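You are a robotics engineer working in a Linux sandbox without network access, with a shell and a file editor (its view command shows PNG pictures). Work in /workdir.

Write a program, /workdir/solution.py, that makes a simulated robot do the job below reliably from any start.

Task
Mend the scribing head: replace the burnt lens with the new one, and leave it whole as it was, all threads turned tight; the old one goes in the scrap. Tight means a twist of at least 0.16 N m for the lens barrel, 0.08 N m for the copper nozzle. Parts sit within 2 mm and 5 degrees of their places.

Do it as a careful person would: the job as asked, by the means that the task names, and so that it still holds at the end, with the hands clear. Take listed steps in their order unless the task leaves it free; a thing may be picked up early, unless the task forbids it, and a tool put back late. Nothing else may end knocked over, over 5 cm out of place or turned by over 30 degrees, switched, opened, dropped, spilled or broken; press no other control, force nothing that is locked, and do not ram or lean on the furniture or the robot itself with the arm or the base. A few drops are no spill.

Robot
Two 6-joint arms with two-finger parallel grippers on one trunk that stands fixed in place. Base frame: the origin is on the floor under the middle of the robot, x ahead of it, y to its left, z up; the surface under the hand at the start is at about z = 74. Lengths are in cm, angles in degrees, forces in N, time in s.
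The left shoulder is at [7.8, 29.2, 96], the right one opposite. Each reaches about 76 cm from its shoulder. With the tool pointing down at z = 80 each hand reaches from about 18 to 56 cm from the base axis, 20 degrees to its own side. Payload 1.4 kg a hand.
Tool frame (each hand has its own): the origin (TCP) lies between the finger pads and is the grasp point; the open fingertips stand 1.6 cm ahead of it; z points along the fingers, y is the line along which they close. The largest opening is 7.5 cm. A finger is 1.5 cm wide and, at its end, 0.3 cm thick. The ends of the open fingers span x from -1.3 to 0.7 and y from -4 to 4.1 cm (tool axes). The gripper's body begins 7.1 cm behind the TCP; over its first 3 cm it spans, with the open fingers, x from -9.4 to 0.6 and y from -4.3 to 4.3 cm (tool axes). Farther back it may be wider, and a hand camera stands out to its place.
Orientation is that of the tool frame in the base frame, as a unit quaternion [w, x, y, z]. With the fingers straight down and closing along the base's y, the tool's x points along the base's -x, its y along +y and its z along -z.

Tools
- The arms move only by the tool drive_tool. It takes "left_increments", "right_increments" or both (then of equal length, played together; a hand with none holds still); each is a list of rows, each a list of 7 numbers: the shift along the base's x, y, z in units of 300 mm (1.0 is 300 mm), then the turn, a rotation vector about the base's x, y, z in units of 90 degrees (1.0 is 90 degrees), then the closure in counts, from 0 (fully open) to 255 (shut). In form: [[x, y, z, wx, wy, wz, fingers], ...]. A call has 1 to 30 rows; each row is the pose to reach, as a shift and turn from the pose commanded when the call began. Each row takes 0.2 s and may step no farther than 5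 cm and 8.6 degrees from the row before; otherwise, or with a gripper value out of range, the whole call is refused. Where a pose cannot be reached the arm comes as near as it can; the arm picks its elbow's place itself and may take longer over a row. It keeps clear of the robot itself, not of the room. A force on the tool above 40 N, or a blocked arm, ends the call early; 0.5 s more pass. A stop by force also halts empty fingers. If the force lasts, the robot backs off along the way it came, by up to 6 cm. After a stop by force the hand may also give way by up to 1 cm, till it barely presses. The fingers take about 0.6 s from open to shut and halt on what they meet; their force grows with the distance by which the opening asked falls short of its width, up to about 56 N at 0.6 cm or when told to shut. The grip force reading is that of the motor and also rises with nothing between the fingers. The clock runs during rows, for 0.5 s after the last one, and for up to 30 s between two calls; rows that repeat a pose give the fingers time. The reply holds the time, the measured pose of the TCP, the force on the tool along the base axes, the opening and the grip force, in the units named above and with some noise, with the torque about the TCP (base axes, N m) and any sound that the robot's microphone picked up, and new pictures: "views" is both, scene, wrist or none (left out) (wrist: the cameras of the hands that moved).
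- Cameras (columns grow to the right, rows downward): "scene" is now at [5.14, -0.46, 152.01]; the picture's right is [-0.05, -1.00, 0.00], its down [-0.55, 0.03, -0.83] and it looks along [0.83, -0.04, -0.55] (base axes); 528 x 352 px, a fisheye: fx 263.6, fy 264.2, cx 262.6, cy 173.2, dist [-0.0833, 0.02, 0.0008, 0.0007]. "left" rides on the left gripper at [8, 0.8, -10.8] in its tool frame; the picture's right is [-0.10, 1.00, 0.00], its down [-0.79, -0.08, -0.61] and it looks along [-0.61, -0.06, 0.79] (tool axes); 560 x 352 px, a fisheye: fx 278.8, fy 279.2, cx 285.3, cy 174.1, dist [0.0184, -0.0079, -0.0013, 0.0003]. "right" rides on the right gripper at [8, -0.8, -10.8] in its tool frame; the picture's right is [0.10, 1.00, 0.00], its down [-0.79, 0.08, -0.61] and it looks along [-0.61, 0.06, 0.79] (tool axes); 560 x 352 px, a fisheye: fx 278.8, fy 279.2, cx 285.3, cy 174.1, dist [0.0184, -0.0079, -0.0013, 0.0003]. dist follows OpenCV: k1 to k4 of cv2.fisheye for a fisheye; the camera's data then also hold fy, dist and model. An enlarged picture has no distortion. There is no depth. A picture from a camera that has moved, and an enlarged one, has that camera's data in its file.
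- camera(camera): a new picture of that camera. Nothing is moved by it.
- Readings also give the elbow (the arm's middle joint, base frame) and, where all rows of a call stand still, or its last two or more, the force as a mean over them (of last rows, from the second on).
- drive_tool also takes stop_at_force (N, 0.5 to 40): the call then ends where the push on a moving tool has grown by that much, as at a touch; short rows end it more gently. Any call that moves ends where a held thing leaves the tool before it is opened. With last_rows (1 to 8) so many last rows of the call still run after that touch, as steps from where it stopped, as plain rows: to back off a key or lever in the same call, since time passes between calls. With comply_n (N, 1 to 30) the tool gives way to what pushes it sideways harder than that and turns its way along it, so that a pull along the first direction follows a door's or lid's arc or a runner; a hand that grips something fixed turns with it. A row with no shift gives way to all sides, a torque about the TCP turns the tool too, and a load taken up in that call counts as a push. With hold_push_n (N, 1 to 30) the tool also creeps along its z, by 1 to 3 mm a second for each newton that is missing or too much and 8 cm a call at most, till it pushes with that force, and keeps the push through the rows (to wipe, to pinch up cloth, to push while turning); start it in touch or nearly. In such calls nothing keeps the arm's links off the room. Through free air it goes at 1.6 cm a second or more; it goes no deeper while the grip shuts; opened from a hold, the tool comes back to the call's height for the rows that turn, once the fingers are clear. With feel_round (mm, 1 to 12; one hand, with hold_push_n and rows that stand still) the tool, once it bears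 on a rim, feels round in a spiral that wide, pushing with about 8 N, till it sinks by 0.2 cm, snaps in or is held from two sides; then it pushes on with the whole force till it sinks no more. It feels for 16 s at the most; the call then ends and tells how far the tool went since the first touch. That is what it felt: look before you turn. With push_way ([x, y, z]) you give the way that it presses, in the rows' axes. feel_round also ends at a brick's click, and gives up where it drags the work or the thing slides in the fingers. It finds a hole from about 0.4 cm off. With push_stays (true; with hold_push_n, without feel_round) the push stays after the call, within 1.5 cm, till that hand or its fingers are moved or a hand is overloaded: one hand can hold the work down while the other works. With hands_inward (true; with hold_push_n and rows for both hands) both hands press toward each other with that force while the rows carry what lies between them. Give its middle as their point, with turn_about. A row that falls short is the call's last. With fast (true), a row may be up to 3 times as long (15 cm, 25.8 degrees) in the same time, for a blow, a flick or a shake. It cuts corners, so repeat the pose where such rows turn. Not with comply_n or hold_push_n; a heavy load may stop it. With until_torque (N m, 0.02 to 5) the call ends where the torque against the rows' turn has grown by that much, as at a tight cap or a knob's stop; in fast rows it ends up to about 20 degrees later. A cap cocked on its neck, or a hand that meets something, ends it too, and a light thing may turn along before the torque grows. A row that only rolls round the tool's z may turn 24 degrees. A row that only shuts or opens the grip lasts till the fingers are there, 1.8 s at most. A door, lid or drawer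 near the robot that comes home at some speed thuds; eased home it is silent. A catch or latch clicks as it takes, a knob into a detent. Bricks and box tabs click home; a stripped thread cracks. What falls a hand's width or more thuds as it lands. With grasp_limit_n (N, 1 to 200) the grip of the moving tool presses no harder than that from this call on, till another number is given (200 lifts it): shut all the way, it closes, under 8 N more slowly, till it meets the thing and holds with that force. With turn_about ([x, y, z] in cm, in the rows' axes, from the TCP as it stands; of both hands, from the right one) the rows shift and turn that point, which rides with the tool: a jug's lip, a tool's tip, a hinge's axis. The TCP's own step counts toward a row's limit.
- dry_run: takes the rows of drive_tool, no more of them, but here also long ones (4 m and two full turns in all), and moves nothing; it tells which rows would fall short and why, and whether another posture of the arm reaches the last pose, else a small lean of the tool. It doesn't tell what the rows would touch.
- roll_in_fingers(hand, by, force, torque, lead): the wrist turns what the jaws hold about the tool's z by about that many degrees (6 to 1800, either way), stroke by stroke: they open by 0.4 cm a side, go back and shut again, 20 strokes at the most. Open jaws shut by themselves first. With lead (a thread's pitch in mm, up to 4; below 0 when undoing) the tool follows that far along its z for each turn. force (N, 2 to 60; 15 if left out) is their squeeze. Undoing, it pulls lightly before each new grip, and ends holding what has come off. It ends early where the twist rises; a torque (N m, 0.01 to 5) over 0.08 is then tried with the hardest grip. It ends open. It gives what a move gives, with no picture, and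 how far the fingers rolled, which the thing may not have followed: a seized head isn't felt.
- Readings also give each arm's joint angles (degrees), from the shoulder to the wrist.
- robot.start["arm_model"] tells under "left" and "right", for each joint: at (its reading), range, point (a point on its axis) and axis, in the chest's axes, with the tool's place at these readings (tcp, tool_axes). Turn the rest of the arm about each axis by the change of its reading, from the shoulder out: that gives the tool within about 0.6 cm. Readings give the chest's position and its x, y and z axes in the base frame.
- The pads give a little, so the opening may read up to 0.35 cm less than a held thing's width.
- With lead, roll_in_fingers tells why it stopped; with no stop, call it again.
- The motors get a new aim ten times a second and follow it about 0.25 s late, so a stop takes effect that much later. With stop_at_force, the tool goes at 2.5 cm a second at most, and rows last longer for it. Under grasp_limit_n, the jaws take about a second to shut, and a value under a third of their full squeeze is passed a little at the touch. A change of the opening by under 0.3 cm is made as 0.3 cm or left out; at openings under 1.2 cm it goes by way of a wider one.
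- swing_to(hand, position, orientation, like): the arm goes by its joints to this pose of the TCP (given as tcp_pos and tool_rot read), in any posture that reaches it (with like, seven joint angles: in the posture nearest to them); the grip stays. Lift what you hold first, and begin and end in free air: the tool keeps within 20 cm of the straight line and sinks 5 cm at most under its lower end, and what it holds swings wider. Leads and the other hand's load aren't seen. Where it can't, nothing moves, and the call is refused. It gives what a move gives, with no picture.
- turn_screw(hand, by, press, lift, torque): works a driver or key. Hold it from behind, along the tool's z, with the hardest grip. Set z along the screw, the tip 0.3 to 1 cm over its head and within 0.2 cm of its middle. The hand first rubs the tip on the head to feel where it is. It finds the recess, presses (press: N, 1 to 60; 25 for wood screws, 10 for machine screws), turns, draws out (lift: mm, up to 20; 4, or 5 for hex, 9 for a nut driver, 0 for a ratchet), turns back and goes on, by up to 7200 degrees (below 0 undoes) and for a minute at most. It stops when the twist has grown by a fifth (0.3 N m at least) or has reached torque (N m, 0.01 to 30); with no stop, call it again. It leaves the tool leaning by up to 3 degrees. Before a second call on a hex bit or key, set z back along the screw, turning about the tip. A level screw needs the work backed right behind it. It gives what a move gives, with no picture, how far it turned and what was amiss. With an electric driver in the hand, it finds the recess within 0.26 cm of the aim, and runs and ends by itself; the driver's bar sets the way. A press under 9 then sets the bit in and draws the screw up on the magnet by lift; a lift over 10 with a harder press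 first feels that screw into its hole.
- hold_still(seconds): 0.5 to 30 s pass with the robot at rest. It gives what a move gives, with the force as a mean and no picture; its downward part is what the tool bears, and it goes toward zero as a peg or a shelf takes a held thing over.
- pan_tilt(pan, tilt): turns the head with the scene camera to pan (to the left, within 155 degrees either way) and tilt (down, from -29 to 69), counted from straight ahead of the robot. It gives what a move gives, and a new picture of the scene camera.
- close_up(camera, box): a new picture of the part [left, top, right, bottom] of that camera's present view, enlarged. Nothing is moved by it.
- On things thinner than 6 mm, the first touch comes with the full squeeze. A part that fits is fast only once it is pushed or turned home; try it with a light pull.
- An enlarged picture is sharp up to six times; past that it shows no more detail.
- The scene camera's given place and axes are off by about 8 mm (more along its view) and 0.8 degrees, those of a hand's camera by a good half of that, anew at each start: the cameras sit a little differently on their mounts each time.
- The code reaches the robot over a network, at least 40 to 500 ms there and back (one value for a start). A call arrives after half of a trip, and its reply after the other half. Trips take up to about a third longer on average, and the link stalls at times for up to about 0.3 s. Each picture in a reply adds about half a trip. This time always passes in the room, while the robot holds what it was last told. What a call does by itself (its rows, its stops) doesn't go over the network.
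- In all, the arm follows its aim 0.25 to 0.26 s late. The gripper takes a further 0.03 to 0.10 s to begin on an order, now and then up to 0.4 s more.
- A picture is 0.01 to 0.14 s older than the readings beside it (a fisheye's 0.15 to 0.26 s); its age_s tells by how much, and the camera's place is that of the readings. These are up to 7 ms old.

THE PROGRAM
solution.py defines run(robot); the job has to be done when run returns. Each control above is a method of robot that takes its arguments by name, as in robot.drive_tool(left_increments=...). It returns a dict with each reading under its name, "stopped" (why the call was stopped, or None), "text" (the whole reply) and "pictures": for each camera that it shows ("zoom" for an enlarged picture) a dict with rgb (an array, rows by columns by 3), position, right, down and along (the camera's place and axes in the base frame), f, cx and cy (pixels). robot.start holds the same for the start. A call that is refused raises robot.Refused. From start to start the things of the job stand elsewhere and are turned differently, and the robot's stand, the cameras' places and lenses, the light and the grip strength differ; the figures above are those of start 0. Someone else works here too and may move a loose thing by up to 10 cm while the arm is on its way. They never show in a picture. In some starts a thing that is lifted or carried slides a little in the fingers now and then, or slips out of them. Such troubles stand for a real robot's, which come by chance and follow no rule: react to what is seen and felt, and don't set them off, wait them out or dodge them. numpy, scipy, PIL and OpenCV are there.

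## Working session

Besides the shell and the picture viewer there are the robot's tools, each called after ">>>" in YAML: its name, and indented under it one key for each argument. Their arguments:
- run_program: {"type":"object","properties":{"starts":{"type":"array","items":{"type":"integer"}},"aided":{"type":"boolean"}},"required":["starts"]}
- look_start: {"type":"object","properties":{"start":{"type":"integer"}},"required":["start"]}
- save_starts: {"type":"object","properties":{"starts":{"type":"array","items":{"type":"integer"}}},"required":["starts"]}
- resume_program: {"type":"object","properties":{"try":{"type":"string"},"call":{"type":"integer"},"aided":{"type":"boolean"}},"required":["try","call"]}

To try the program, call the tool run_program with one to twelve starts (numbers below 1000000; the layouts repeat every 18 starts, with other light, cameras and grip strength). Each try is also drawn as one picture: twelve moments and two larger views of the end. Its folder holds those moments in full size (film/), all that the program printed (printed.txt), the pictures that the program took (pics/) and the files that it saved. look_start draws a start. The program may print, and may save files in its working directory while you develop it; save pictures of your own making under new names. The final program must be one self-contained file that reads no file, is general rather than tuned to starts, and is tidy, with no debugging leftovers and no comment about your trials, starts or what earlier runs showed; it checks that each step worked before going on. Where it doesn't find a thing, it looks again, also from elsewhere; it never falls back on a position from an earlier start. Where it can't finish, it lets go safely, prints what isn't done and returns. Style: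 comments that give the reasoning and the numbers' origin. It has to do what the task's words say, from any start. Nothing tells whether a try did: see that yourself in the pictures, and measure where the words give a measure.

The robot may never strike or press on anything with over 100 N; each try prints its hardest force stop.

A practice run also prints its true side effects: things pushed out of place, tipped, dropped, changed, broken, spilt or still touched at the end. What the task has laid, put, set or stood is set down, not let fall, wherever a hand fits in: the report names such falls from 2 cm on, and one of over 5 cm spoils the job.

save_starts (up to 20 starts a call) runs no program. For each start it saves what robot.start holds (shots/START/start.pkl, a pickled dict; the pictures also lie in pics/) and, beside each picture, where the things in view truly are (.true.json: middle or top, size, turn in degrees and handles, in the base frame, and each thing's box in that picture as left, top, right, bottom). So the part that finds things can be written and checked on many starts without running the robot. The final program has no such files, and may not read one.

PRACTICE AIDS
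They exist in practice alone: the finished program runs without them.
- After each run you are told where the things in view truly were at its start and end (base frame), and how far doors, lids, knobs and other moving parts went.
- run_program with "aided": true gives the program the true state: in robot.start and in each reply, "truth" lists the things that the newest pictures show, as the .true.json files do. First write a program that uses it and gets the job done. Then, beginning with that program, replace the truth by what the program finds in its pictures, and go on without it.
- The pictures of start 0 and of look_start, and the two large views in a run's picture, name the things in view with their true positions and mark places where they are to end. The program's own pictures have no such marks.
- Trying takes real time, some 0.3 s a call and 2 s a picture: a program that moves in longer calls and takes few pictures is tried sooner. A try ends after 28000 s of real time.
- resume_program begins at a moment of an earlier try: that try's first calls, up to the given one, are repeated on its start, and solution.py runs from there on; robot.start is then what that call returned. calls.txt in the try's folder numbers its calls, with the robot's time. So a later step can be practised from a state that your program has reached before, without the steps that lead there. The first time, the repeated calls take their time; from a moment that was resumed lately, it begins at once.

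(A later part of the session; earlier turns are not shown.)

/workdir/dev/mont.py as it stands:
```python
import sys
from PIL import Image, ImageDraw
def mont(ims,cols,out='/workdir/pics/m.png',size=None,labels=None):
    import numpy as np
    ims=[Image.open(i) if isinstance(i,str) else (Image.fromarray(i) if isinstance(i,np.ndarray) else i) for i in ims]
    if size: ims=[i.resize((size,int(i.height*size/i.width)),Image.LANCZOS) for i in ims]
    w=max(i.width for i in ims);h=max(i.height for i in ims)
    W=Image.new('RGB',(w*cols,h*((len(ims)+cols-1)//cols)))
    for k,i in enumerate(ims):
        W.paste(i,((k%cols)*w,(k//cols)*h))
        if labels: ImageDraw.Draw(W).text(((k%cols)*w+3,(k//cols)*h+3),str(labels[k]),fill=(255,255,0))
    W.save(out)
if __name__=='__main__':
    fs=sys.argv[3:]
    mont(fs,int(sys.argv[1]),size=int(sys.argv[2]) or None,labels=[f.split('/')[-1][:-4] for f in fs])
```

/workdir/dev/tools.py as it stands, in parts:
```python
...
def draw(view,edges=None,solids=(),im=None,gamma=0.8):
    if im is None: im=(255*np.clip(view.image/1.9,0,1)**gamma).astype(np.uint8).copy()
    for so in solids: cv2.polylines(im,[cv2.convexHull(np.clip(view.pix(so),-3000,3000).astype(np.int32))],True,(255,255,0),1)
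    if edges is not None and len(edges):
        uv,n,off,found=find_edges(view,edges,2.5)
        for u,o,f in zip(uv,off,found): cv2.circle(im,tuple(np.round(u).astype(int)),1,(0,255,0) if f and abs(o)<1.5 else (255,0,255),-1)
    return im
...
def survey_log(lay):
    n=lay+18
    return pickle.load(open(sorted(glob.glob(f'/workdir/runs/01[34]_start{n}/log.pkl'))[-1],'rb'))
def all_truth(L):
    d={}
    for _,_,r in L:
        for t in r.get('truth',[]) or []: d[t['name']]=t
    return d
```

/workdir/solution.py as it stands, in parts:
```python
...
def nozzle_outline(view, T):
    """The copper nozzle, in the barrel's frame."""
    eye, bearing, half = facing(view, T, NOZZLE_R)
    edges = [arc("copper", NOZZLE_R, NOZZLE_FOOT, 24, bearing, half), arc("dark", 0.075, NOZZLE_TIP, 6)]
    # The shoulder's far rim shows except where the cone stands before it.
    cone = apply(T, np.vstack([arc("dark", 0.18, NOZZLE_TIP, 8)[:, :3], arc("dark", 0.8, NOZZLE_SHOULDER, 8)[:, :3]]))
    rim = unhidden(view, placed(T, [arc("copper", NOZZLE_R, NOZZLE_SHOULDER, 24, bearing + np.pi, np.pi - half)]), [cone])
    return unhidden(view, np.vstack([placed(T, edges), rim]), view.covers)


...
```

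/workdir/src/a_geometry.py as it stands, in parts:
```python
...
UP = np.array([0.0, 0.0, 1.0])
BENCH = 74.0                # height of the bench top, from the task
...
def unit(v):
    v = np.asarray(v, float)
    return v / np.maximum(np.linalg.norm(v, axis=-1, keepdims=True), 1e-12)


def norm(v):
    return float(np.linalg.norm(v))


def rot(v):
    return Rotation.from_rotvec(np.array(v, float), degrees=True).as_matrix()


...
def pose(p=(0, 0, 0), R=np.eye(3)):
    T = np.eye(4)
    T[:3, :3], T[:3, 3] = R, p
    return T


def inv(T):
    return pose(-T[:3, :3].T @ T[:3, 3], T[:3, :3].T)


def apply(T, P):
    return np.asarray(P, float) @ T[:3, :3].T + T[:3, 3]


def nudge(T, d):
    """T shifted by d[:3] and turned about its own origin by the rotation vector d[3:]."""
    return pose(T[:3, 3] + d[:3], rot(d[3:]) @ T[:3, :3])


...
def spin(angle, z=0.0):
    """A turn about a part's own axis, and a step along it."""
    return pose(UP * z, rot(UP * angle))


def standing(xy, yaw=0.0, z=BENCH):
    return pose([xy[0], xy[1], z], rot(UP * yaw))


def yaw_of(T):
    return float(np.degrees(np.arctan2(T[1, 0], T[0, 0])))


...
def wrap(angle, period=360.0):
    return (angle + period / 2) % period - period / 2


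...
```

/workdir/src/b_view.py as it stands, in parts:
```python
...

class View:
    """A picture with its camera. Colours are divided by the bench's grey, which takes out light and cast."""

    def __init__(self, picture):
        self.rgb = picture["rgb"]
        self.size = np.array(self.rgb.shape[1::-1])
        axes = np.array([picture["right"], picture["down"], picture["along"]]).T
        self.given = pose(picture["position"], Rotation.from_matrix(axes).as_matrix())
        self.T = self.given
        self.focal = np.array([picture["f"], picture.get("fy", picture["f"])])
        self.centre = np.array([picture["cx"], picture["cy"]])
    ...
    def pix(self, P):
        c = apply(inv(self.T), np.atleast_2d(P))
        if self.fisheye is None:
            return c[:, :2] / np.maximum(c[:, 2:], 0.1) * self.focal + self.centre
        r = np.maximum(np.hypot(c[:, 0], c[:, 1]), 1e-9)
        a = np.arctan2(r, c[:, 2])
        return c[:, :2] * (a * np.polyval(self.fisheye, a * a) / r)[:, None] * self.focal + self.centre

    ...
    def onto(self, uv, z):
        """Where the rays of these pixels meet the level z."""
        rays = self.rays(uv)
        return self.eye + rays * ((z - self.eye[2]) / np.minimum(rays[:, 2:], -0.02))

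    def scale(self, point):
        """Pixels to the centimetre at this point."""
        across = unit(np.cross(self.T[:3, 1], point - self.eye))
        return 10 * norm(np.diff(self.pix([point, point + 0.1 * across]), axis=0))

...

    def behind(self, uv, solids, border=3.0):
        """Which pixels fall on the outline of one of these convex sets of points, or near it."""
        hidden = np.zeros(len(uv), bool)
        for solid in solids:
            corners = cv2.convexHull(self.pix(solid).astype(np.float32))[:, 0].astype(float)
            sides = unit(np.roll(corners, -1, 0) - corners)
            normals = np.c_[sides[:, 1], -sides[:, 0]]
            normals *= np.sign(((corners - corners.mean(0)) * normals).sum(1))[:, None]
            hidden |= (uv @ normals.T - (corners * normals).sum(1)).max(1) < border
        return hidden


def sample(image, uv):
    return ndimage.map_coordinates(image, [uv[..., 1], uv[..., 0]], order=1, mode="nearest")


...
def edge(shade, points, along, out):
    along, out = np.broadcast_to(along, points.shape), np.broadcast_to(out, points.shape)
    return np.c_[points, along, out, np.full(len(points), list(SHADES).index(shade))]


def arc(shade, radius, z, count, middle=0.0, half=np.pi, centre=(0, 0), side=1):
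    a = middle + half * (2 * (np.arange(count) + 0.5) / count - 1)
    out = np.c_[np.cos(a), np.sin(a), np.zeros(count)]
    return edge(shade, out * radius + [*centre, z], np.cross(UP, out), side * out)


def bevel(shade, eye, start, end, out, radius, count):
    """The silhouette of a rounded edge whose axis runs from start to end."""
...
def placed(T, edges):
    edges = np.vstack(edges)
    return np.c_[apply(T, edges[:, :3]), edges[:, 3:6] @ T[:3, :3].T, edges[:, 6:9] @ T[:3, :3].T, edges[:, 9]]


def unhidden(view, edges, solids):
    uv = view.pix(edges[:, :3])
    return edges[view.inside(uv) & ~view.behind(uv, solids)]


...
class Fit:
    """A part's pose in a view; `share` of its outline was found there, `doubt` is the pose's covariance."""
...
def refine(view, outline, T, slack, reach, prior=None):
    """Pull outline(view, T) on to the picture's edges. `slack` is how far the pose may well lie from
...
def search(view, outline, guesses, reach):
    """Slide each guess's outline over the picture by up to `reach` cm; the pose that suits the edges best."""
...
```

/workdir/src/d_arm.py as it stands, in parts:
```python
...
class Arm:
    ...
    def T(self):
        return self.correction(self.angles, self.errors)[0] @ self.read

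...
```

View /workdir/pics/m.png

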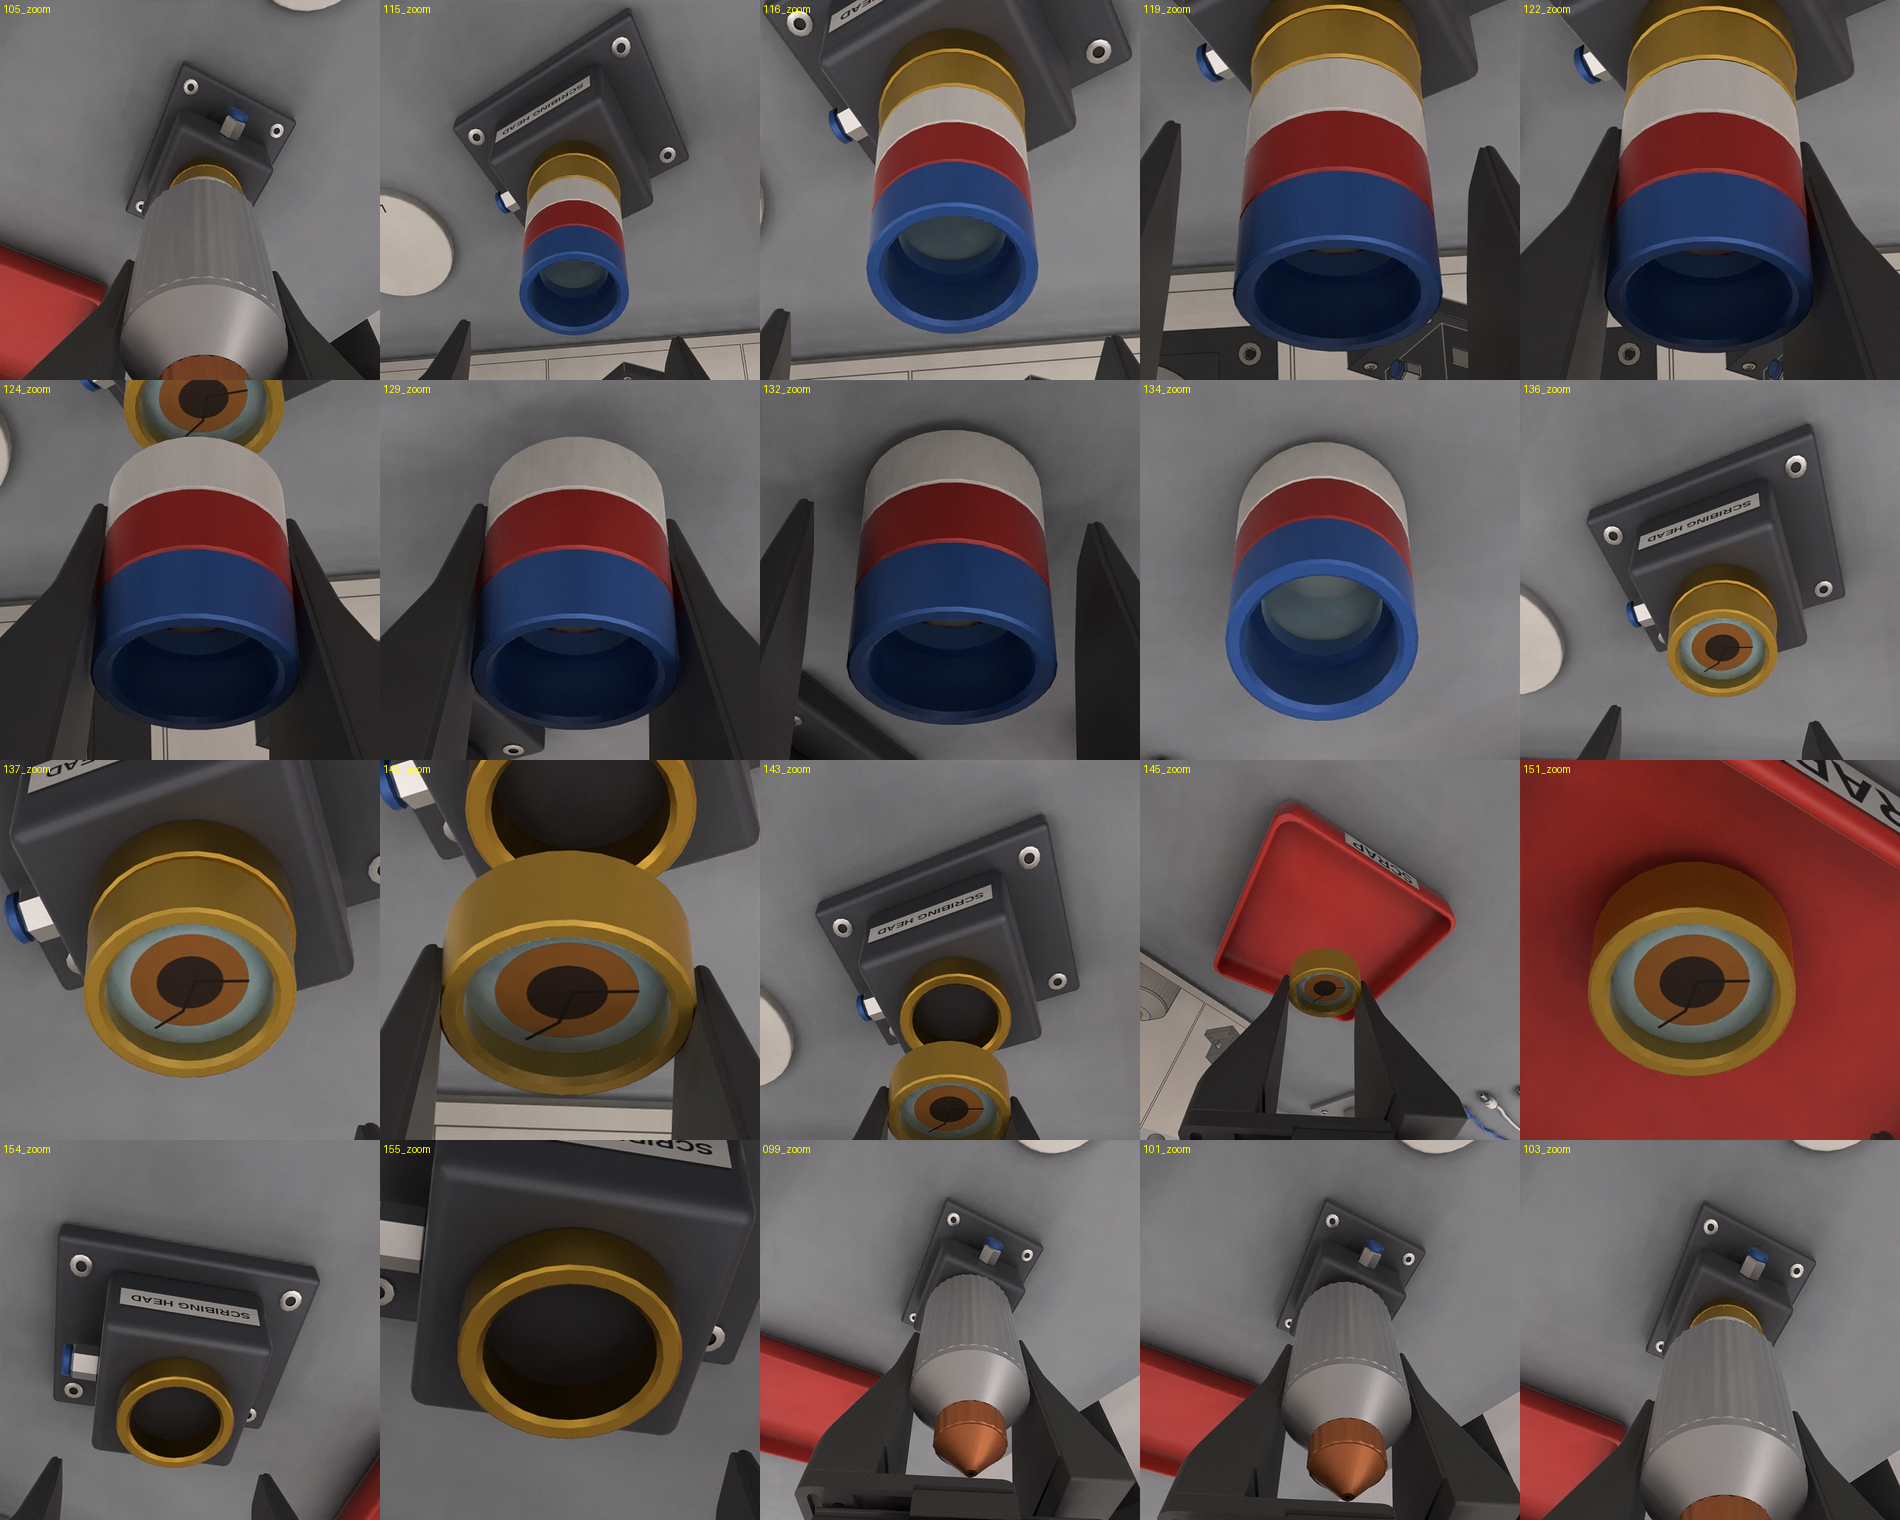

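```bash
cd /workdir; cp -r src /workdir/dev/src_ctx2; cat > src/c_parts.py <<'E'
# ---------------------------------------------------------------- the parts
# Dimensions were measured in enlarged hand-camera pictures. Each part's frame has its origin in the
# middle of its underside and z along its axis.

PLATE = np.array([4.2, 3.2, 0.83])      # half length, half width and height of the head's foot plate
WASHERS = [(x, y) for x in (3.4, -3.4) for y in (2.4, -2.4)]
BLOCK, BLOCK_TOP = 2.37, 4.2            # half width and top of the block on the plate
COLLAR_R, COLLAR_TOP = 1.8, 5.2         # the brass collar on the block
SEAT = 4.8                              # underside of a lens that sits in the collar
RING_R, RING_H, MOUTH_R = 1.745, 1.8, 1.5       # the lenses and rings are all of one size
SPIGOT, PITCH = 0.4, 1.4                # each ring's narrower foot sinks into the ring below
RIM_TIGHT, RIM_FREE = 4.3, 4.6          # the barrel's rim above the bench: screwed home, and off its thread
BARREL_R, BARREL_SHOULDER = 2.32, 6.88  # its knurled wall: radius and height
NOZZLE_R, NOZZLE_FOOT, NOZZLE_SHOULDER, NOZZLE_TIP = 1.215, 8.22, 9.15, 10.2    # above the barrel's rim
TRAY_HALF, TRAY_H, TRAY_FLOOR = 6.0, 2.2, 0.4


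def cylinder(T, radius, bottom, top):
    return apply(T, np.vstack([arc("dark", radius, z, 16)[:, :3] for z in (bottom, top)]))


def cuboid(T, half_x, half_y, bottom, top):
    return apply(T, [(x, y, z) for x in (half_x, -half_x) for y in (half_y, -half_y) for z in (bottom, top)])


def facing(view, T, radius):
    """The eye's bearing in the part's frame, and half the angle of a cylinder's wall that it sees."""
    eye = apply(inv(T), view.eye)
    return np.arctan2(eye[1], eye[0]), np.arccos(min(0.95, radius / max(norm(eye[:2]), 1e-6)))


def box_outline(view, T, shade, half, radius, count, foot=True):
    """The silhouette of a box with rounded edges: its near sides' feet and its far sides' tops."""
    eye, edges = apply(inv(T), view.eye), []
    for out in np.array([(1, 0, 0), (-1, 0, 0), (0, 1, 0), (0, -1, 0)], float):
        middle, along = out * (half - radius), np.cross(UP, out) * (half - radius)
        near = (eye - middle) @ out > 0
        middle = middle + UP * (0.75 * radius if near else half[2] - radius)
        if foot or not near:
            edges.append(bevel(shade, eye, middle - along, middle + along, out, radius, count))
    return edges


def base_outline(view, T):
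    """The dark plate and block against the bench, and the washers."""
    plate = box_outline(view, T, "dark", PLATE, 0.12, 24)
    for centre in WASHERS:
        plate += [arc("dark", 0.164, 1.02, 8, centre=centre), arc("light", 0.34, 0.99, 12, centre=centre)]
    block = box_outline(view, T, "dark", np.array([BLOCK, BLOCK, BLOCK_TOP]), 0.12, 16, foot=False)
    return np.vstack([unhidden(view, placed(T, plate), [cuboid(T, BLOCK, BLOCK, PLATE[2], BLOCK_TOP)]),
                      unhidden(view, placed(T, block), [cuboid(T, *PLATE[:2], 0, PLATE[2])])])


def nozzle_outline(view, T):
    """The copper nozzle, in the barrel's frame."""
    bearing, half = facing(view, T, NOZZLE_R)
    edges = [arc("copper", NOZZLE_R, NOZZLE_FOOT, 24, bearing, half), arc("dark", 0.075, NOZZLE_TIP, 6)]
    # The shoulder's far rim shows except where the cone stands before it.
    cone = np.vstack([cylinder(T, 0.18, NOZZLE_TIP, NOZZLE_TIP), cylinder(T, 0.8, NOZZLE_SHOULDER, NOZZLE_SHOULDER)])
    rim = placed(T, [arc("copper", NOZZLE_R, NOZZLE_SHOULDER, 24, bearing + np.pi, np.pi - half)])
    return np.vstack([placed(T, edges), unhidden(view, rim, [cone])])


def ring_outline(view, T, shade, radius=RING_R, foot=SPIGOT, top=RING_H, bare=True, stands_out=True):
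    """A ring's wall against what lies around it, and its rims if it is `bare` of other rings. Its foot
    `stands_out` unless it sits on its own colour. Bevels take 0.02 cm off the edges."""
    bearing, half = facing(view, T, radius)
    edges = [arc(shade, radius - 0.015, foot + 0.02, 24 * stands_out, bearing, 0.92 * half)]
    for out in arc(shade, 1, 0, 2, bearing, 2 * half)[:, :3]:
        edges.append(edge(shade, radius * out + np.outer(np.linspace(foot + 0.2, top - 0.2, 6), UP), UP, out))
    if bare:
        edges.append(arc(shade, radius - 0.03, top - 0.025, 28, bearing + np.pi, 0.95 * (np.pi - half)))
        edges.append(arc(shade, radius - RING_R + MOUTH_R, top, 16, bearing, 1.0, side=-1))
    return placed(T, edges)


class Thing:
    """Something on the bench, with the pose T at which it was last seen. A subclass gives its `outline`,
    its `posts` (radius, bottom and top of the cylinders that hold it), and the `mark` by which it is
    spotted from afar (colour, height and width)."""

    yaws = [0]      # the turns in which it looks different

    def __init__(self, name):
        self.name, self.T = name, None

    def solids(self, T):
        return [cylinder(T, *post) for post in self.posts()]

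    def visible(self, view, T):
        return unhidden(view, self.outline(view, T), view.covers)

    def guess(self, view, T, reach, yaws):
        return search(view, self.visible, [T @ spin(yaw) for yaw in yaws], reach)

    def genuine(self, view, T):
        return True


class Tray(Thing):
    yaws = range(0, 90, 6)

    def posts(self):
        return [(1.35 * TRAY_HALF, 0, TRAY_H)]

    def solids(self, T):
        return [cuboid(T, TRAY_HALF, TRAY_HALF, 0, TRAY_H)]

    def mark(self):
        return "red", TRAY_H / 2, 2.4 * TRAY_HALF

    def outline(self, view, T):
        return placed(T, box_outline(view, T, "red", np.array([TRAY_HALF, TRAY_HALF, TRAY_H]), 0.2, 20))


class Barrel(Thing):
    """The barrel with the nozzle on it. Held 4.2 cm above its rim, the nozzle's tip just clears the palm."""

    width, grip_height, grip_force, lift = 2 * BARREL_R, 4.2, 40, 7.6

    def posts(self):
        return [(BARREL_R, 0, BARREL_SHOULDER), (NOZZLE_R, BARREL_SHOULDER, NOZZLE_TIP)]

    def mark(self):
        return "copper", NOZZLE_SHOULDER, 2 * NOZZLE_R

    def outline(self, view, T):
        """Grey metal hardly shows against the bench: what does is the nozzle, and the rim before the head."""
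        bearing, half = facing(view, T, BARREL_R)
        rim = placed(T, [arc("light", BARREL_R, 0, 30 * (T[2, 3] > BENCH + 3.5), bearing, 0.9 * half)])
        return np.vstack([nozzle_outline(view, T), rim])


class Pile(Thing):
    """One or more rings, nested from the bottom up. The fingers take the lowest, and the others ride on it."""

    width, grip_height, grip_force, lift = 2 * RING_R, 1.25, 15, 2.0

    def __init__(self, name, shades):
        super().__init__(name)
        self.shades = shades

    def posts(self):
        return [(RING_R, SPIGOT, SPIGOT + PITCH * len(self.shades))]

    def mark(self):
        return self.shades[-1], PITCH * len(self.shades), 2.2 * RING_R

    def outline(self, view, T):
        in_collar = abs(T[2, 3] - BENCH - SEAT) < 0.7
        return np.vstack([ring_outline(view, T @ spin(0, PITCH * i), shade, bare=i == len(self.shades) - 1,
                                       stands_out=not (shade == "brass" and in_collar))
                          for i, shade in enumerate(self.shades)])


class Lens(Pile):
    def __init__(self, name, burnt):
        super().__init__(name, ["brass"])
        self.burnt = burnt

    def genuine(self, view, T):
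        """The burnt glass has an orange scorch from 0.5 to 1 cm off its middle; the new one is pale blue."""
        glass = view.pix(apply(T, arc("dark", 0.75, 1.2, 16)[:, :3]))
        return (np.median(sample(view.shade("copper"), glass)) > 0.15) == self.burnt


class Head(Thing):
    """The base with its collar, and the `parts` that it carries, from the bottom up."""

    yaws = range(0, 180, 6)

    def __init__(self, name, parts):
        super().__init__(name)
        self.parts = parts
        self.rim = RIM_TIGHT

    def seat(self, part):
        """How high above the bench this part's underside belongs."""
        if isinstance(part, Barrel):
            return self.rim
        below = self.parts[:self.parts.index(part)] if part in self.parts else self.parts
        return SEAT + PITCH * sum(len(each.shades) for each in below)

    def shown(self, T):
        """The parts that show, with their poses. The barrel hides all others."""
        shown = [part for part in self.parts if isinstance(part, Barrel)] or self.parts
        return [(part, T @ spin(0, self.seat(part))) for part in shown]

    def posts(self):
        posts = [(norm(PLATE[:2]), 0, PLATE[2]), (1.4 * BLOCK, 0, BLOCK_TOP), (COLLAR_R, BLOCK_TOP, COLLAR_TOP)]
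        return posts + [(r, T[2, 3] + low, T[2, 3] + high) for part, T in self.shown(pose()) for r, low, high in part.posts()]

    def mark(self):
        if not self.parts:
            return "brass", COLLAR_TOP, 2 * COLLAR_R
        colour, height, width = self.parts[-1].mark()
        return colour, self.seat(self.parts[-1]) + height, width

    def outline(self, view, T):
        # Each layer hides what lies below it.
        edges = unhidden(view, base_outline(view, T), [cylinder(T, COLLAR_R, BLOCK_TOP, COLLAR_TOP)])
        edges = np.vstack([edges, ring_outline(view, T, "brass", COLLAR_R, BLOCK_TOP - 0.02, COLLAR_TOP, not self.parts)])
        for part, seat in self.shown(T):
            edges = np.vstack([unhidden(view, edges, part.solids(seat)), part.outline(view, seat)])
        return edges

    def guess(self, view, T, reach, yaws):
        """A camera that is a few degrees off sees the nozzle beside its place, so it is sought by itself."""
        if reach < 2 or self.mark()[0] != "copper":
            return super().guess(view, T, reach, yaws)

        def base(view, T):
            edges = self.visible(view, T)
            return edges[apply(inv(T), edges[:, :3])[:, 2] < BLOCK_TOP + 0.05]

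        foot = search(view, base, [T @ spin(yaw) for yaw in yaws], reach)
        barrel = search(view, nozzle_outline, [T @ spin(0, self.rim)], reach)
        axis = unit(apply(barrel, UP * NOZZLE_SHOULDER) - foot[:3, 3])
        return nudge(foot, np.r_[0, 0, 0, np.degrees(np.cross(foot[:3, 2], axis))])


def spot(view, thing, slack, plausible):
    """The best fit of a thing anywhere in a picture, starting from each patch of its mark's colour.
    `plausible` sorts out patches by the place where they would be."""
    colour, height, width = thing.mark()
    patches, _ = ndimage.label(ndimage.binary_closing(view.coloured(colour), iterations=2))
    best = Fit(None)
    for rows, columns in ndimage.find_objects(patches):
        low, high = np.array([columns.start, rows.start]), np.array([columns.stop, rows.stop])
        mark = view.onto((low + high - 1) / 2, BENCH + height)[0]
        if 0.4 < (high - low).max() / view.scale(mark) / width < 1.9 and plausible(mark):
            guess = thing.guess(view, standing(mark), max(2.0, width / 3), thing.yaws)
            fit = refine(view, thing.visible, guess, slack, 0.4, standing(guess[:2, 3], yaw_of(guess)))
            if fit.share > best.share and thing.genuine(view, fit.T):
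                best = fit
    return best


E
python3 - <<'E'
import re
s=open('/workdir/src/b_view.py').read()
s=s.replace('''

class View:''','''# The hues of the coloured materials, in degrees.
HUES = {"red": (-15, 9), "copper": (10, 31), "brass": (32, 62), "blue": (-160, -120)}


class View:''',1).replace('''}
# The hues''','''}
# The hues''')
s=s.replace('''    def behind(self''','''    def coloured(self, name):
        """The pixels that have this material's colour."""
        hue, saturation, value = cv2.split(cv2.cvtColor(cv2.GaussianBlur(self.image, (0, 0), 0.8), cv2.COLOR_RGB2HSV))
        if name == "white":
            return (saturation < 0.2) & (value > 1.2)
        return (wrap(hue) > HUES[name][0]) & (wrap(hue) < HUES[name][1]) & (saturation > 0.35) & (value > 0.25)

    def behind(self''')
s=s.replace("a = middle + half * (2 * (np.arange(count) + 0.5) / count - 1)","a = middle + half * (2 * (np.arange(count) + 0.5) / max(count, 1) - 1)")
open('/workdir/src/b_view.py','w').write(s)
E
sed -n 1,12p src/b_view.py
cd dev; cat > s5.py <<'E'
from tools import *
import time
ims=[]
for lay in range(18):
    L=survey_log(lay); t=all_truth(L)
    vs=[View(r['pictures']['zoom']) for n,k,r in L if n=='close_up']
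    head=Head('head',[Lens('burnt',True),Pile('pile',['white','red','blue']),Barrel('barrel')])
    out=[]
    for th,name in ((head,'scribing head'),(Lens('lens',False),'lens'),(Tray('tray'),'scrap tray')):
        t0=time.time(); c=np.array(t[name]['centre'])
        fits=[(spot(v,th,[2,2,.05,1,1,5],lambda p:norm(p[:2]-c[:2])<5),v) for v in vs]
        dt=time.time()-t0
        false=max(spot(v,th,[2,2,.05,1,1,5],lambda p:norm(p[:2]-c[:2])>=5).share for v in vs)
        f,v=max(fits,key=lambda x:x[0].share)
        if f.T is None: out.append('NONE'); continue
        out.append(f"{name[-4:]} {f.share:.2f}/{false:.2f} {f.T[:2,3]-c[:2]} {wrap(yaw_of(f.T)-t[name]['yaw'],90):.0f} {dt:.1f}s")
        if lay%3==0:
            im=draw(v,th.visible(v,f.T)); u=v.pix(f.T[:3,3]+[0,0,3])[0]
            ims.append(cv2.resize(cv2.getRectSubPix(im,(150,150),tuple(map(float,u))),None,fx=2,fy=2))
    print(lay,' | '.join(out))
mont(ims,6)
E
python3 s5.py
```

```text
# ---------------------------------------------------------------- pictures

# Mixes of red, green and blue in which a material stands out from what lies beside it.
SHADES = {
    "dark": (-1 / 3, -1 / 3, -1 / 3), "light": (1 / 3, 1 / 3, 1 / 3), "white": (0, 0.3, 0.7),
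    "copper": (1, -0.3, -0.7), "brass": (0.6, 0.4, -1), "red": (1, -0.5, -0.5), "blue": (-1, 0, 1),
}
# The hues of the coloured materials, in degrees.
HUES = {"red": (-15, 9), "copper": (10, 31), "brass": (32, 62), "blue": (-160, -120)}


class View:
0 head 0.98/0.37 [ 0.07 -0.39] -1 0.8s | lens 0.95/0.53 [-0.1  -0.32] -33 0.2s | tray 0.80/0.30 [ 0.3  -0.47] 0 0.4s
1 head 0.95/0.41 [-0.24  2.41] -0 0.8s | lens 1.00/0.62 [-0.93  2.94] -18 0.1s | tray 0.50/0.31 [-0.39  2.25] -0 0.3s
2 head 0.86/0.37 [0.25 0.15] -0 0.8s | lens 0.99/0.72 [ 0.17 -0.21] 32 0.2s | tray 0.85/0.54 [0.61 0.66] -0 0.5s
3 head 0.94/0.40 [0.68 1.47] 1 0.9s | lens 1.00/0.38 [0.58 1.64] 21 0.1s | tray 0.90/0.29 [0.76 1.42] -0 0.4s
4 head 0.99/0.38 [-0.74 -0.09] 0 1.1s | lens 1.00/0.94 [-0.47 -0.12] 29 0.1s | tray 0.88/0.74 [-0.35  0.36] -0 0.3s
5 head 0.96/0.35 [ 0.15 -1.01] -0 0.7s | lens 0.97/0.72 [ 0.11 -1.16] 17 0.1s | tray 0.50/0.00 [-0.06 -1.31] -0 0.3s
6 head 0.93/0.36 [0.53 0.88] -0 0.7s | lens 1.00/0.91 [0.7  0.89] 28 0.1s | tray 0.89/0.00 [0.51 1.07] -0 0.3s
7 head 1.00/0.36 [ 0.93 -0.89] 1 0.8s | lens 1.00/0.72 [ 0.67 -0.97] -41 0.1s | tray 0.53/0.00 [ 0.61 -1.16] -1 0.4s
8 head 0.99/0.43 [-0.38 -0.01] 1 1.0s | lens 1.00/0.16 [-0.38  0.08] -26 0.1s | tray 0.84/0.31 [-0.66  0.19] 1 0.3s
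9 head 0.93/0.51 [0.2  0.58] 0 0.9s | lens 1.00/0.19 [-0.17  0.74] -19 0.1s | tray 0.61/0.15 [0.15 0.13] 0 0.3s
10 head 0.99/0.43 [-1.99  0.93] 1 0.9s | lens 0.94/0.69 [-1.79  0.61] -38 0.2s | tray 0.76/0.38 [-2.33  0.98] 1 0.4s
11 head 0.99/0.39 [0.95 0.88] 1 0.8s | lens 0.99/1.00 [1.2  0.72] -4 0.1s | tray 1.00/0.81 [0.85 1.01] 1 0.5s
12 head 0.95/0.42 [0.42 0.17] -1 1.1s | lens 0.99/0.00 [0.87 0.26] 41 0.2s | tray 0.89/0.29 [0.74 0.4 ] -1 0.3s
13 head 0.97/0.34 [-1.01 -0.64] -0 1.0s | lens 0.85/0.68 [-0.79 -0.48] -18 0.2s | tray 0.38/0.40 [-0.57 -0.67] -1 0.3s
14 head 0.95/0.38 [-0.67 -0.22] -1 0.9s | lens 0.99/0.66 [-0.62 -0.47] -36 0.1s | tray 0.74/0.29 [-0.15 -0.33] -1 0.3s
15 head 1.00/0.39 [-0.7   0.34] -1 0.9s | lens 0.99/0.16 [-0.76  0.36] 19 0.1s | tray 0.89/0.35 [-0.58  0.39] 0 0.3s
16 head 0.97/0.53 [0.12 0.23] 0 1.1s | lens 0.93/0.72 [0.16 0.28] -35 0.1s | tray 1.00/0.32 [0.12 0.22] 1 0.3s
17 head 0.99/0.51 [0.78 0.77] -0 0.9s | lens 0.97/0.00 [1.01 0.77] -17 0.2s | tray 0.89/0.48 [1.06 0.88] 1 0.3s
```

View /workdir/pics/m.png

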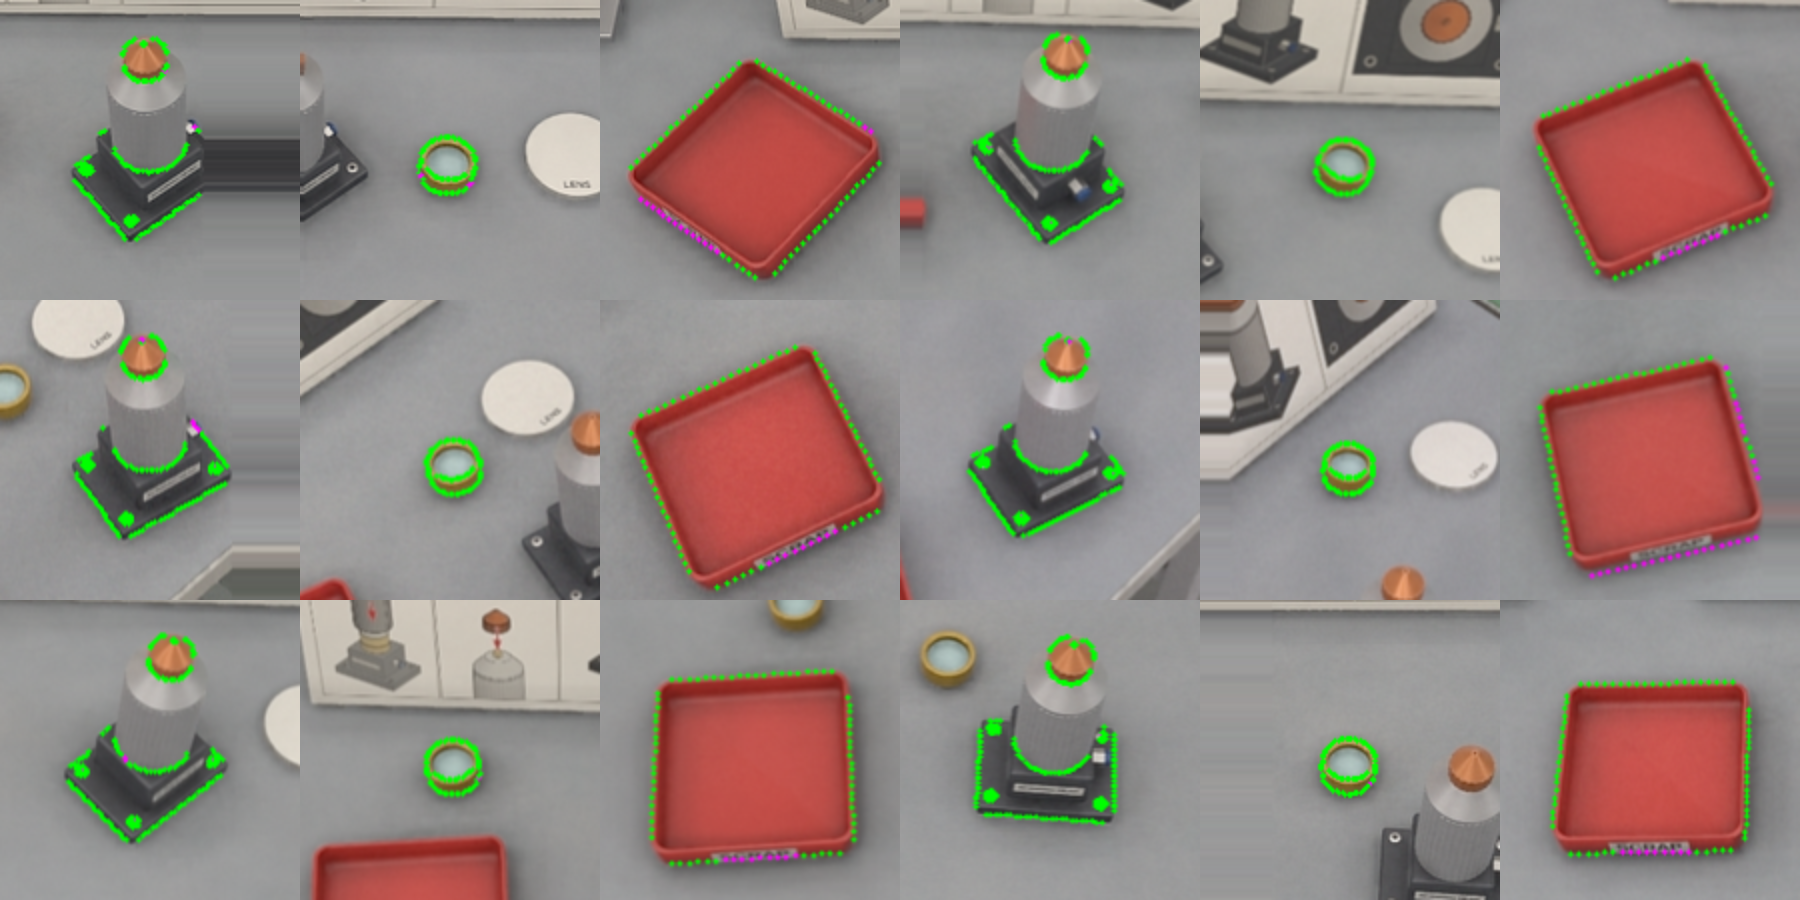

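```bash
cd /workdir; cat > src/e_bench.py <<'E'
# ---------------------------------------------------------------- the bench

class Bench:
    """What the scene camera shows of the bench itself: where it is bare, and where the leaflet stands."""

    CELL, CORNER, SHAPE = 0.5, np.array([10.0, -65.0]), (160, 260)      # a map of all that the arms reach
    LEAFLET = np.array([14.5, 21.0, 28.7])      # a tilted A3 sheet: how far it leans back, half its width, its height

    def __init__(self, view, head):
        self.shift = np.zeros(2)        # from the scene camera's idea of a place to the arm's
        cells = np.moveaxis(np.indices(self.SHAPE), 0, -1) * self.CELL + self.CORNER
        uv = view.pix(np.c_[cells.reshape(-1, 2), np.full(cells[..., 0].size, BENCH)]).reshape(cells.shape)
        top = cv2.remap(cv2.GaussianBlur(view.image, (0, 0), 0.6), np.float32(uv), None, cv2.INTER_LINEAR)
        around = np.abs(np.linalg.norm(cells - head.T[:2, 3], axis=-1) - 8) < 2
        top = top / np.median(top[around], axis=0)
        light = top.mean(-1)
        # Bare bench has the tint of the grey round the head, no edges, and is joined to it.
        tint = np.ptp(cv2.GaussianBlur(top / light[..., None], (0, 0), 1), axis=-1)
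        even = (tint < 0.06) & (np.hypot(*np.gradient(light)) < 0.04) & (np.abs(light - 1) < 0.3)
        regions, _ = ndimage.label(ndimage.binary_opening(even, iterations=3))
        self.bare = regions == np.bincount(regions[around & (regions > 0)], minlength=2)[1:].argmax() + 1
        self.room = ndimage.distance_transform_edt(self.bare) * self.CELL
        self.leaflet = self.find_leaflet(light)

    def at(self, image, xy):
        return sample(image, ((np.asarray(xy)[..., :2] - self.shift - self.CORNER) / self.CELL)[..., ::-1])

    def find_leaflet(self, light):
        """Its foot is a long straight step from bare bench to white paper. The pose's x points behind it."""
        best, best_score = None, 0.12
        grid = np.moveaxis(np.mgrid[20:90:self.CELL, -60:60], 0, -1)
        for yaw in range(-76, 77, 2):
            turn = rot(UP * yaw)[:2, :2]
            points = grid @ turn.T
            lights, near = self.at(light, points), self.at(self.room, points - 2.5 * turn[:, 0]) > 0
            step = np.clip(np.roll(lights, -1, 0) - np.roll(lights, 1, 0), 0, 0.5) * near
            score = ndimage.uniform_filter1d(step, int(2 * self.LEAFLET[1]), axis=1, mode="constant")
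            if score.max() > best_score:
                best, best_score = standing(points.reshape(-1, 2)[score.argmax()], yaw), score.max()
        return best

    def in_leaflet(self, points):
        return apply(inv(self.leaflet), points - [*self.shift, 0])

    def printed(self, eye, point):
        """Whether what seems to be at this point is a drawing on the leaflet."""
        if self.leaflet is None:
            return False
        return bool((self.leaflet_gap(np.linspace(eye, point, 200)) < 0.01).any())

    def leaflet_gap(self, points):
        """About how far these points are from the leaflet and the space under it."""
        if self.leaflet is None:
            return np.full(len(points), np.inf)
        (x, y, z), (back, half, height) = self.in_leaflet(points).T, self.LEAFLET
        return np.max([(z * back - x * height) / np.hypot(back, height), np.abs(y) - half - 2, z - height], axis=0)


E
cd dev; cat > s6.py <<'E'
from tools import *
import time
ims=[]; data=[]
for lay in range(18):
    L=survey_log(lay); t=all_truth(L)
    vs=[View(r['pictures']['zoom']) for n,k,r in L if n=='close_up']
    wide=View([r for n,k,r in L if n=='pan_tilt'][0]['pictures']['scene'])
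    head=Head('head',[Lens('burnt',True),Pile('pile',['white','red','blue']),Barrel('barrel')])
    c=np.array(t['scribing head']['centre'])
    head.T=max([spot(v,head,[2,2,.05,1,1,5],lambda p:norm(p[:2]-c[:2])<5) for v in vs],key=lambda f:f.share).T
    t0=time.time(); B=Bench(wide,head); dt=time.time()-t0
    lf=t.get('leaflet'); 
    if lf: true=standing(lf['centre'],lf['yaw']+90)@pose([-7.25,0,0]); true[:2,3]+=head.T[:2,3]-c[:2]
    c=np.array(t['lens']['centre'])
    false=max(spot(v,Lens('l',False),[2,2,.05,1,1,5],lambda p:norm(p[:2]-c[:2])>=5 and not B.printed(v.eye,p)).share for v in vs)
    print(lay,f'{dt:.1f}s', (apply(inv(true),B.leaflet[:3,3])[:2],yaw_of(B.leaflet)-yaw_of(true)) if lf else B.leaflet[:2,3],'false lens',false)
    cells=np.moveaxis(np.indices((320,520)),0,-1)*.25+B.CORNER
    P=np.c_[cells.reshape(-1,2),np.full(320*520,74)]
    im=cv2.remap((255*np.clip(wide.image/2,0,1)**.8).astype(np.uint8),np.float32(wide.pix(P).reshape(320,520,2)),None,1)
    room=B.at(B.room,cells); im[room>0,1]=np.minimum(255,im[room>0,1].astype(int)+30); im[room>4.5,2]=255
    im[(np.abs(B.leaflet_gap(P))<.2).reshape(320,520)]=(255,0,0)
    ims.append(im[::-1,::-1])
    c=np.array(t['scrap tray']['centre']); tray=Tray('t')
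    f,v=max([(spot(v,tray,[2,2,.05,1,1,5],lambda p:norm(p[:2]-c[:2])<5),v) for v in vs],key=lambda x:x[0].share); data.append((v,f.T))
mont(ims,4,size=440,labels=range(18))
for half in (5.8,5.9,6.0):
  for r in (.2,.5):
    for foot in (0,.3):
        o=lambda v,T:unhidden(v,placed(T,[*box_outline(v,T,'red',np.array([half,half,2.2]),.2,20,False)]+[e for e in box_outline(v,T,'red',np.array([half-foot,half-foot,2.2]),r,20) if e[0,2]<1.1]),[])
        print(half,r,foot,np.round(np.mean([refine(v,o,T,[2,2,.05,1,1,5],.4).share for v,T in data]),2),end=' | ')
E
python3 s6.py
```

```text
0 0.6s (array([ 0.18, -1.61]), 0.0) false lens 0.2875
1 0.5s (array([-22.4 , -13.71]), -78.0) false lens 0.625
2 0.5s (array([0.81, 0.79]), 0.0) false lens 0.0
3 0.5s (array([0.37, 0.61]), -1.0) false lens 0.0
4 0.5s (array([0.79, 1.27]), -1.0) false lens 0.0
5 0.5s (array([0.52, 0.36]), 0.9999999999999929) false lens 0.0
6 0.5s (array([ 1.09, -0.41]), 0.9999999999999929) false lens 0.0
7 0.5s (array([ 0.61, -9.62]), 2.000000000000007) false lens 0.0
8 0.5s [58.49  2.03] false lens 0.1625
9 0.6s [63.18  6.41] false lens 0.1875
10 0.5s (array([-23.22,  -9.83]), -78.0) false lens 0.6875
11 0.5s (array([0.3, 0.3]), 1.0) false lens 0.0
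12 0.6s (array([0.95, 0.52]), -1.0) false lens 0.0
13 0.5s (array([-20.85, -12.71]), -72.0) false lens 0.675
14 0.6s (array([0.33, 0.44]), -1.0) false lens 0.4067796610169492
15 0.5s [64.5 -8. ] false lens 0.1625
16 0.6s (array([ 0.14, -0.03]), 1.0) false lens 0.0
17 0.5s [60.64 -7.25] false lens 0.0
5.8 0.2 0 0.72 | 5.8 0.2 0.3 0.63 | 5.8 0.5 0 0.72 | 5.8 0.5 0.3 0.62 | 5.9 0.2 0 0.81 | 5.9 0.2 0.3 0.68 | 5.9 0.5 0 0.82 | 5.9 0.5 0.3 0.67 | 6.0 0.2 0 0.79 | 6.0 0.2 0.3 0.77 | 6.0 0.5 0 0.8 | 6.0 0.5 0.3 0.76 | 
```

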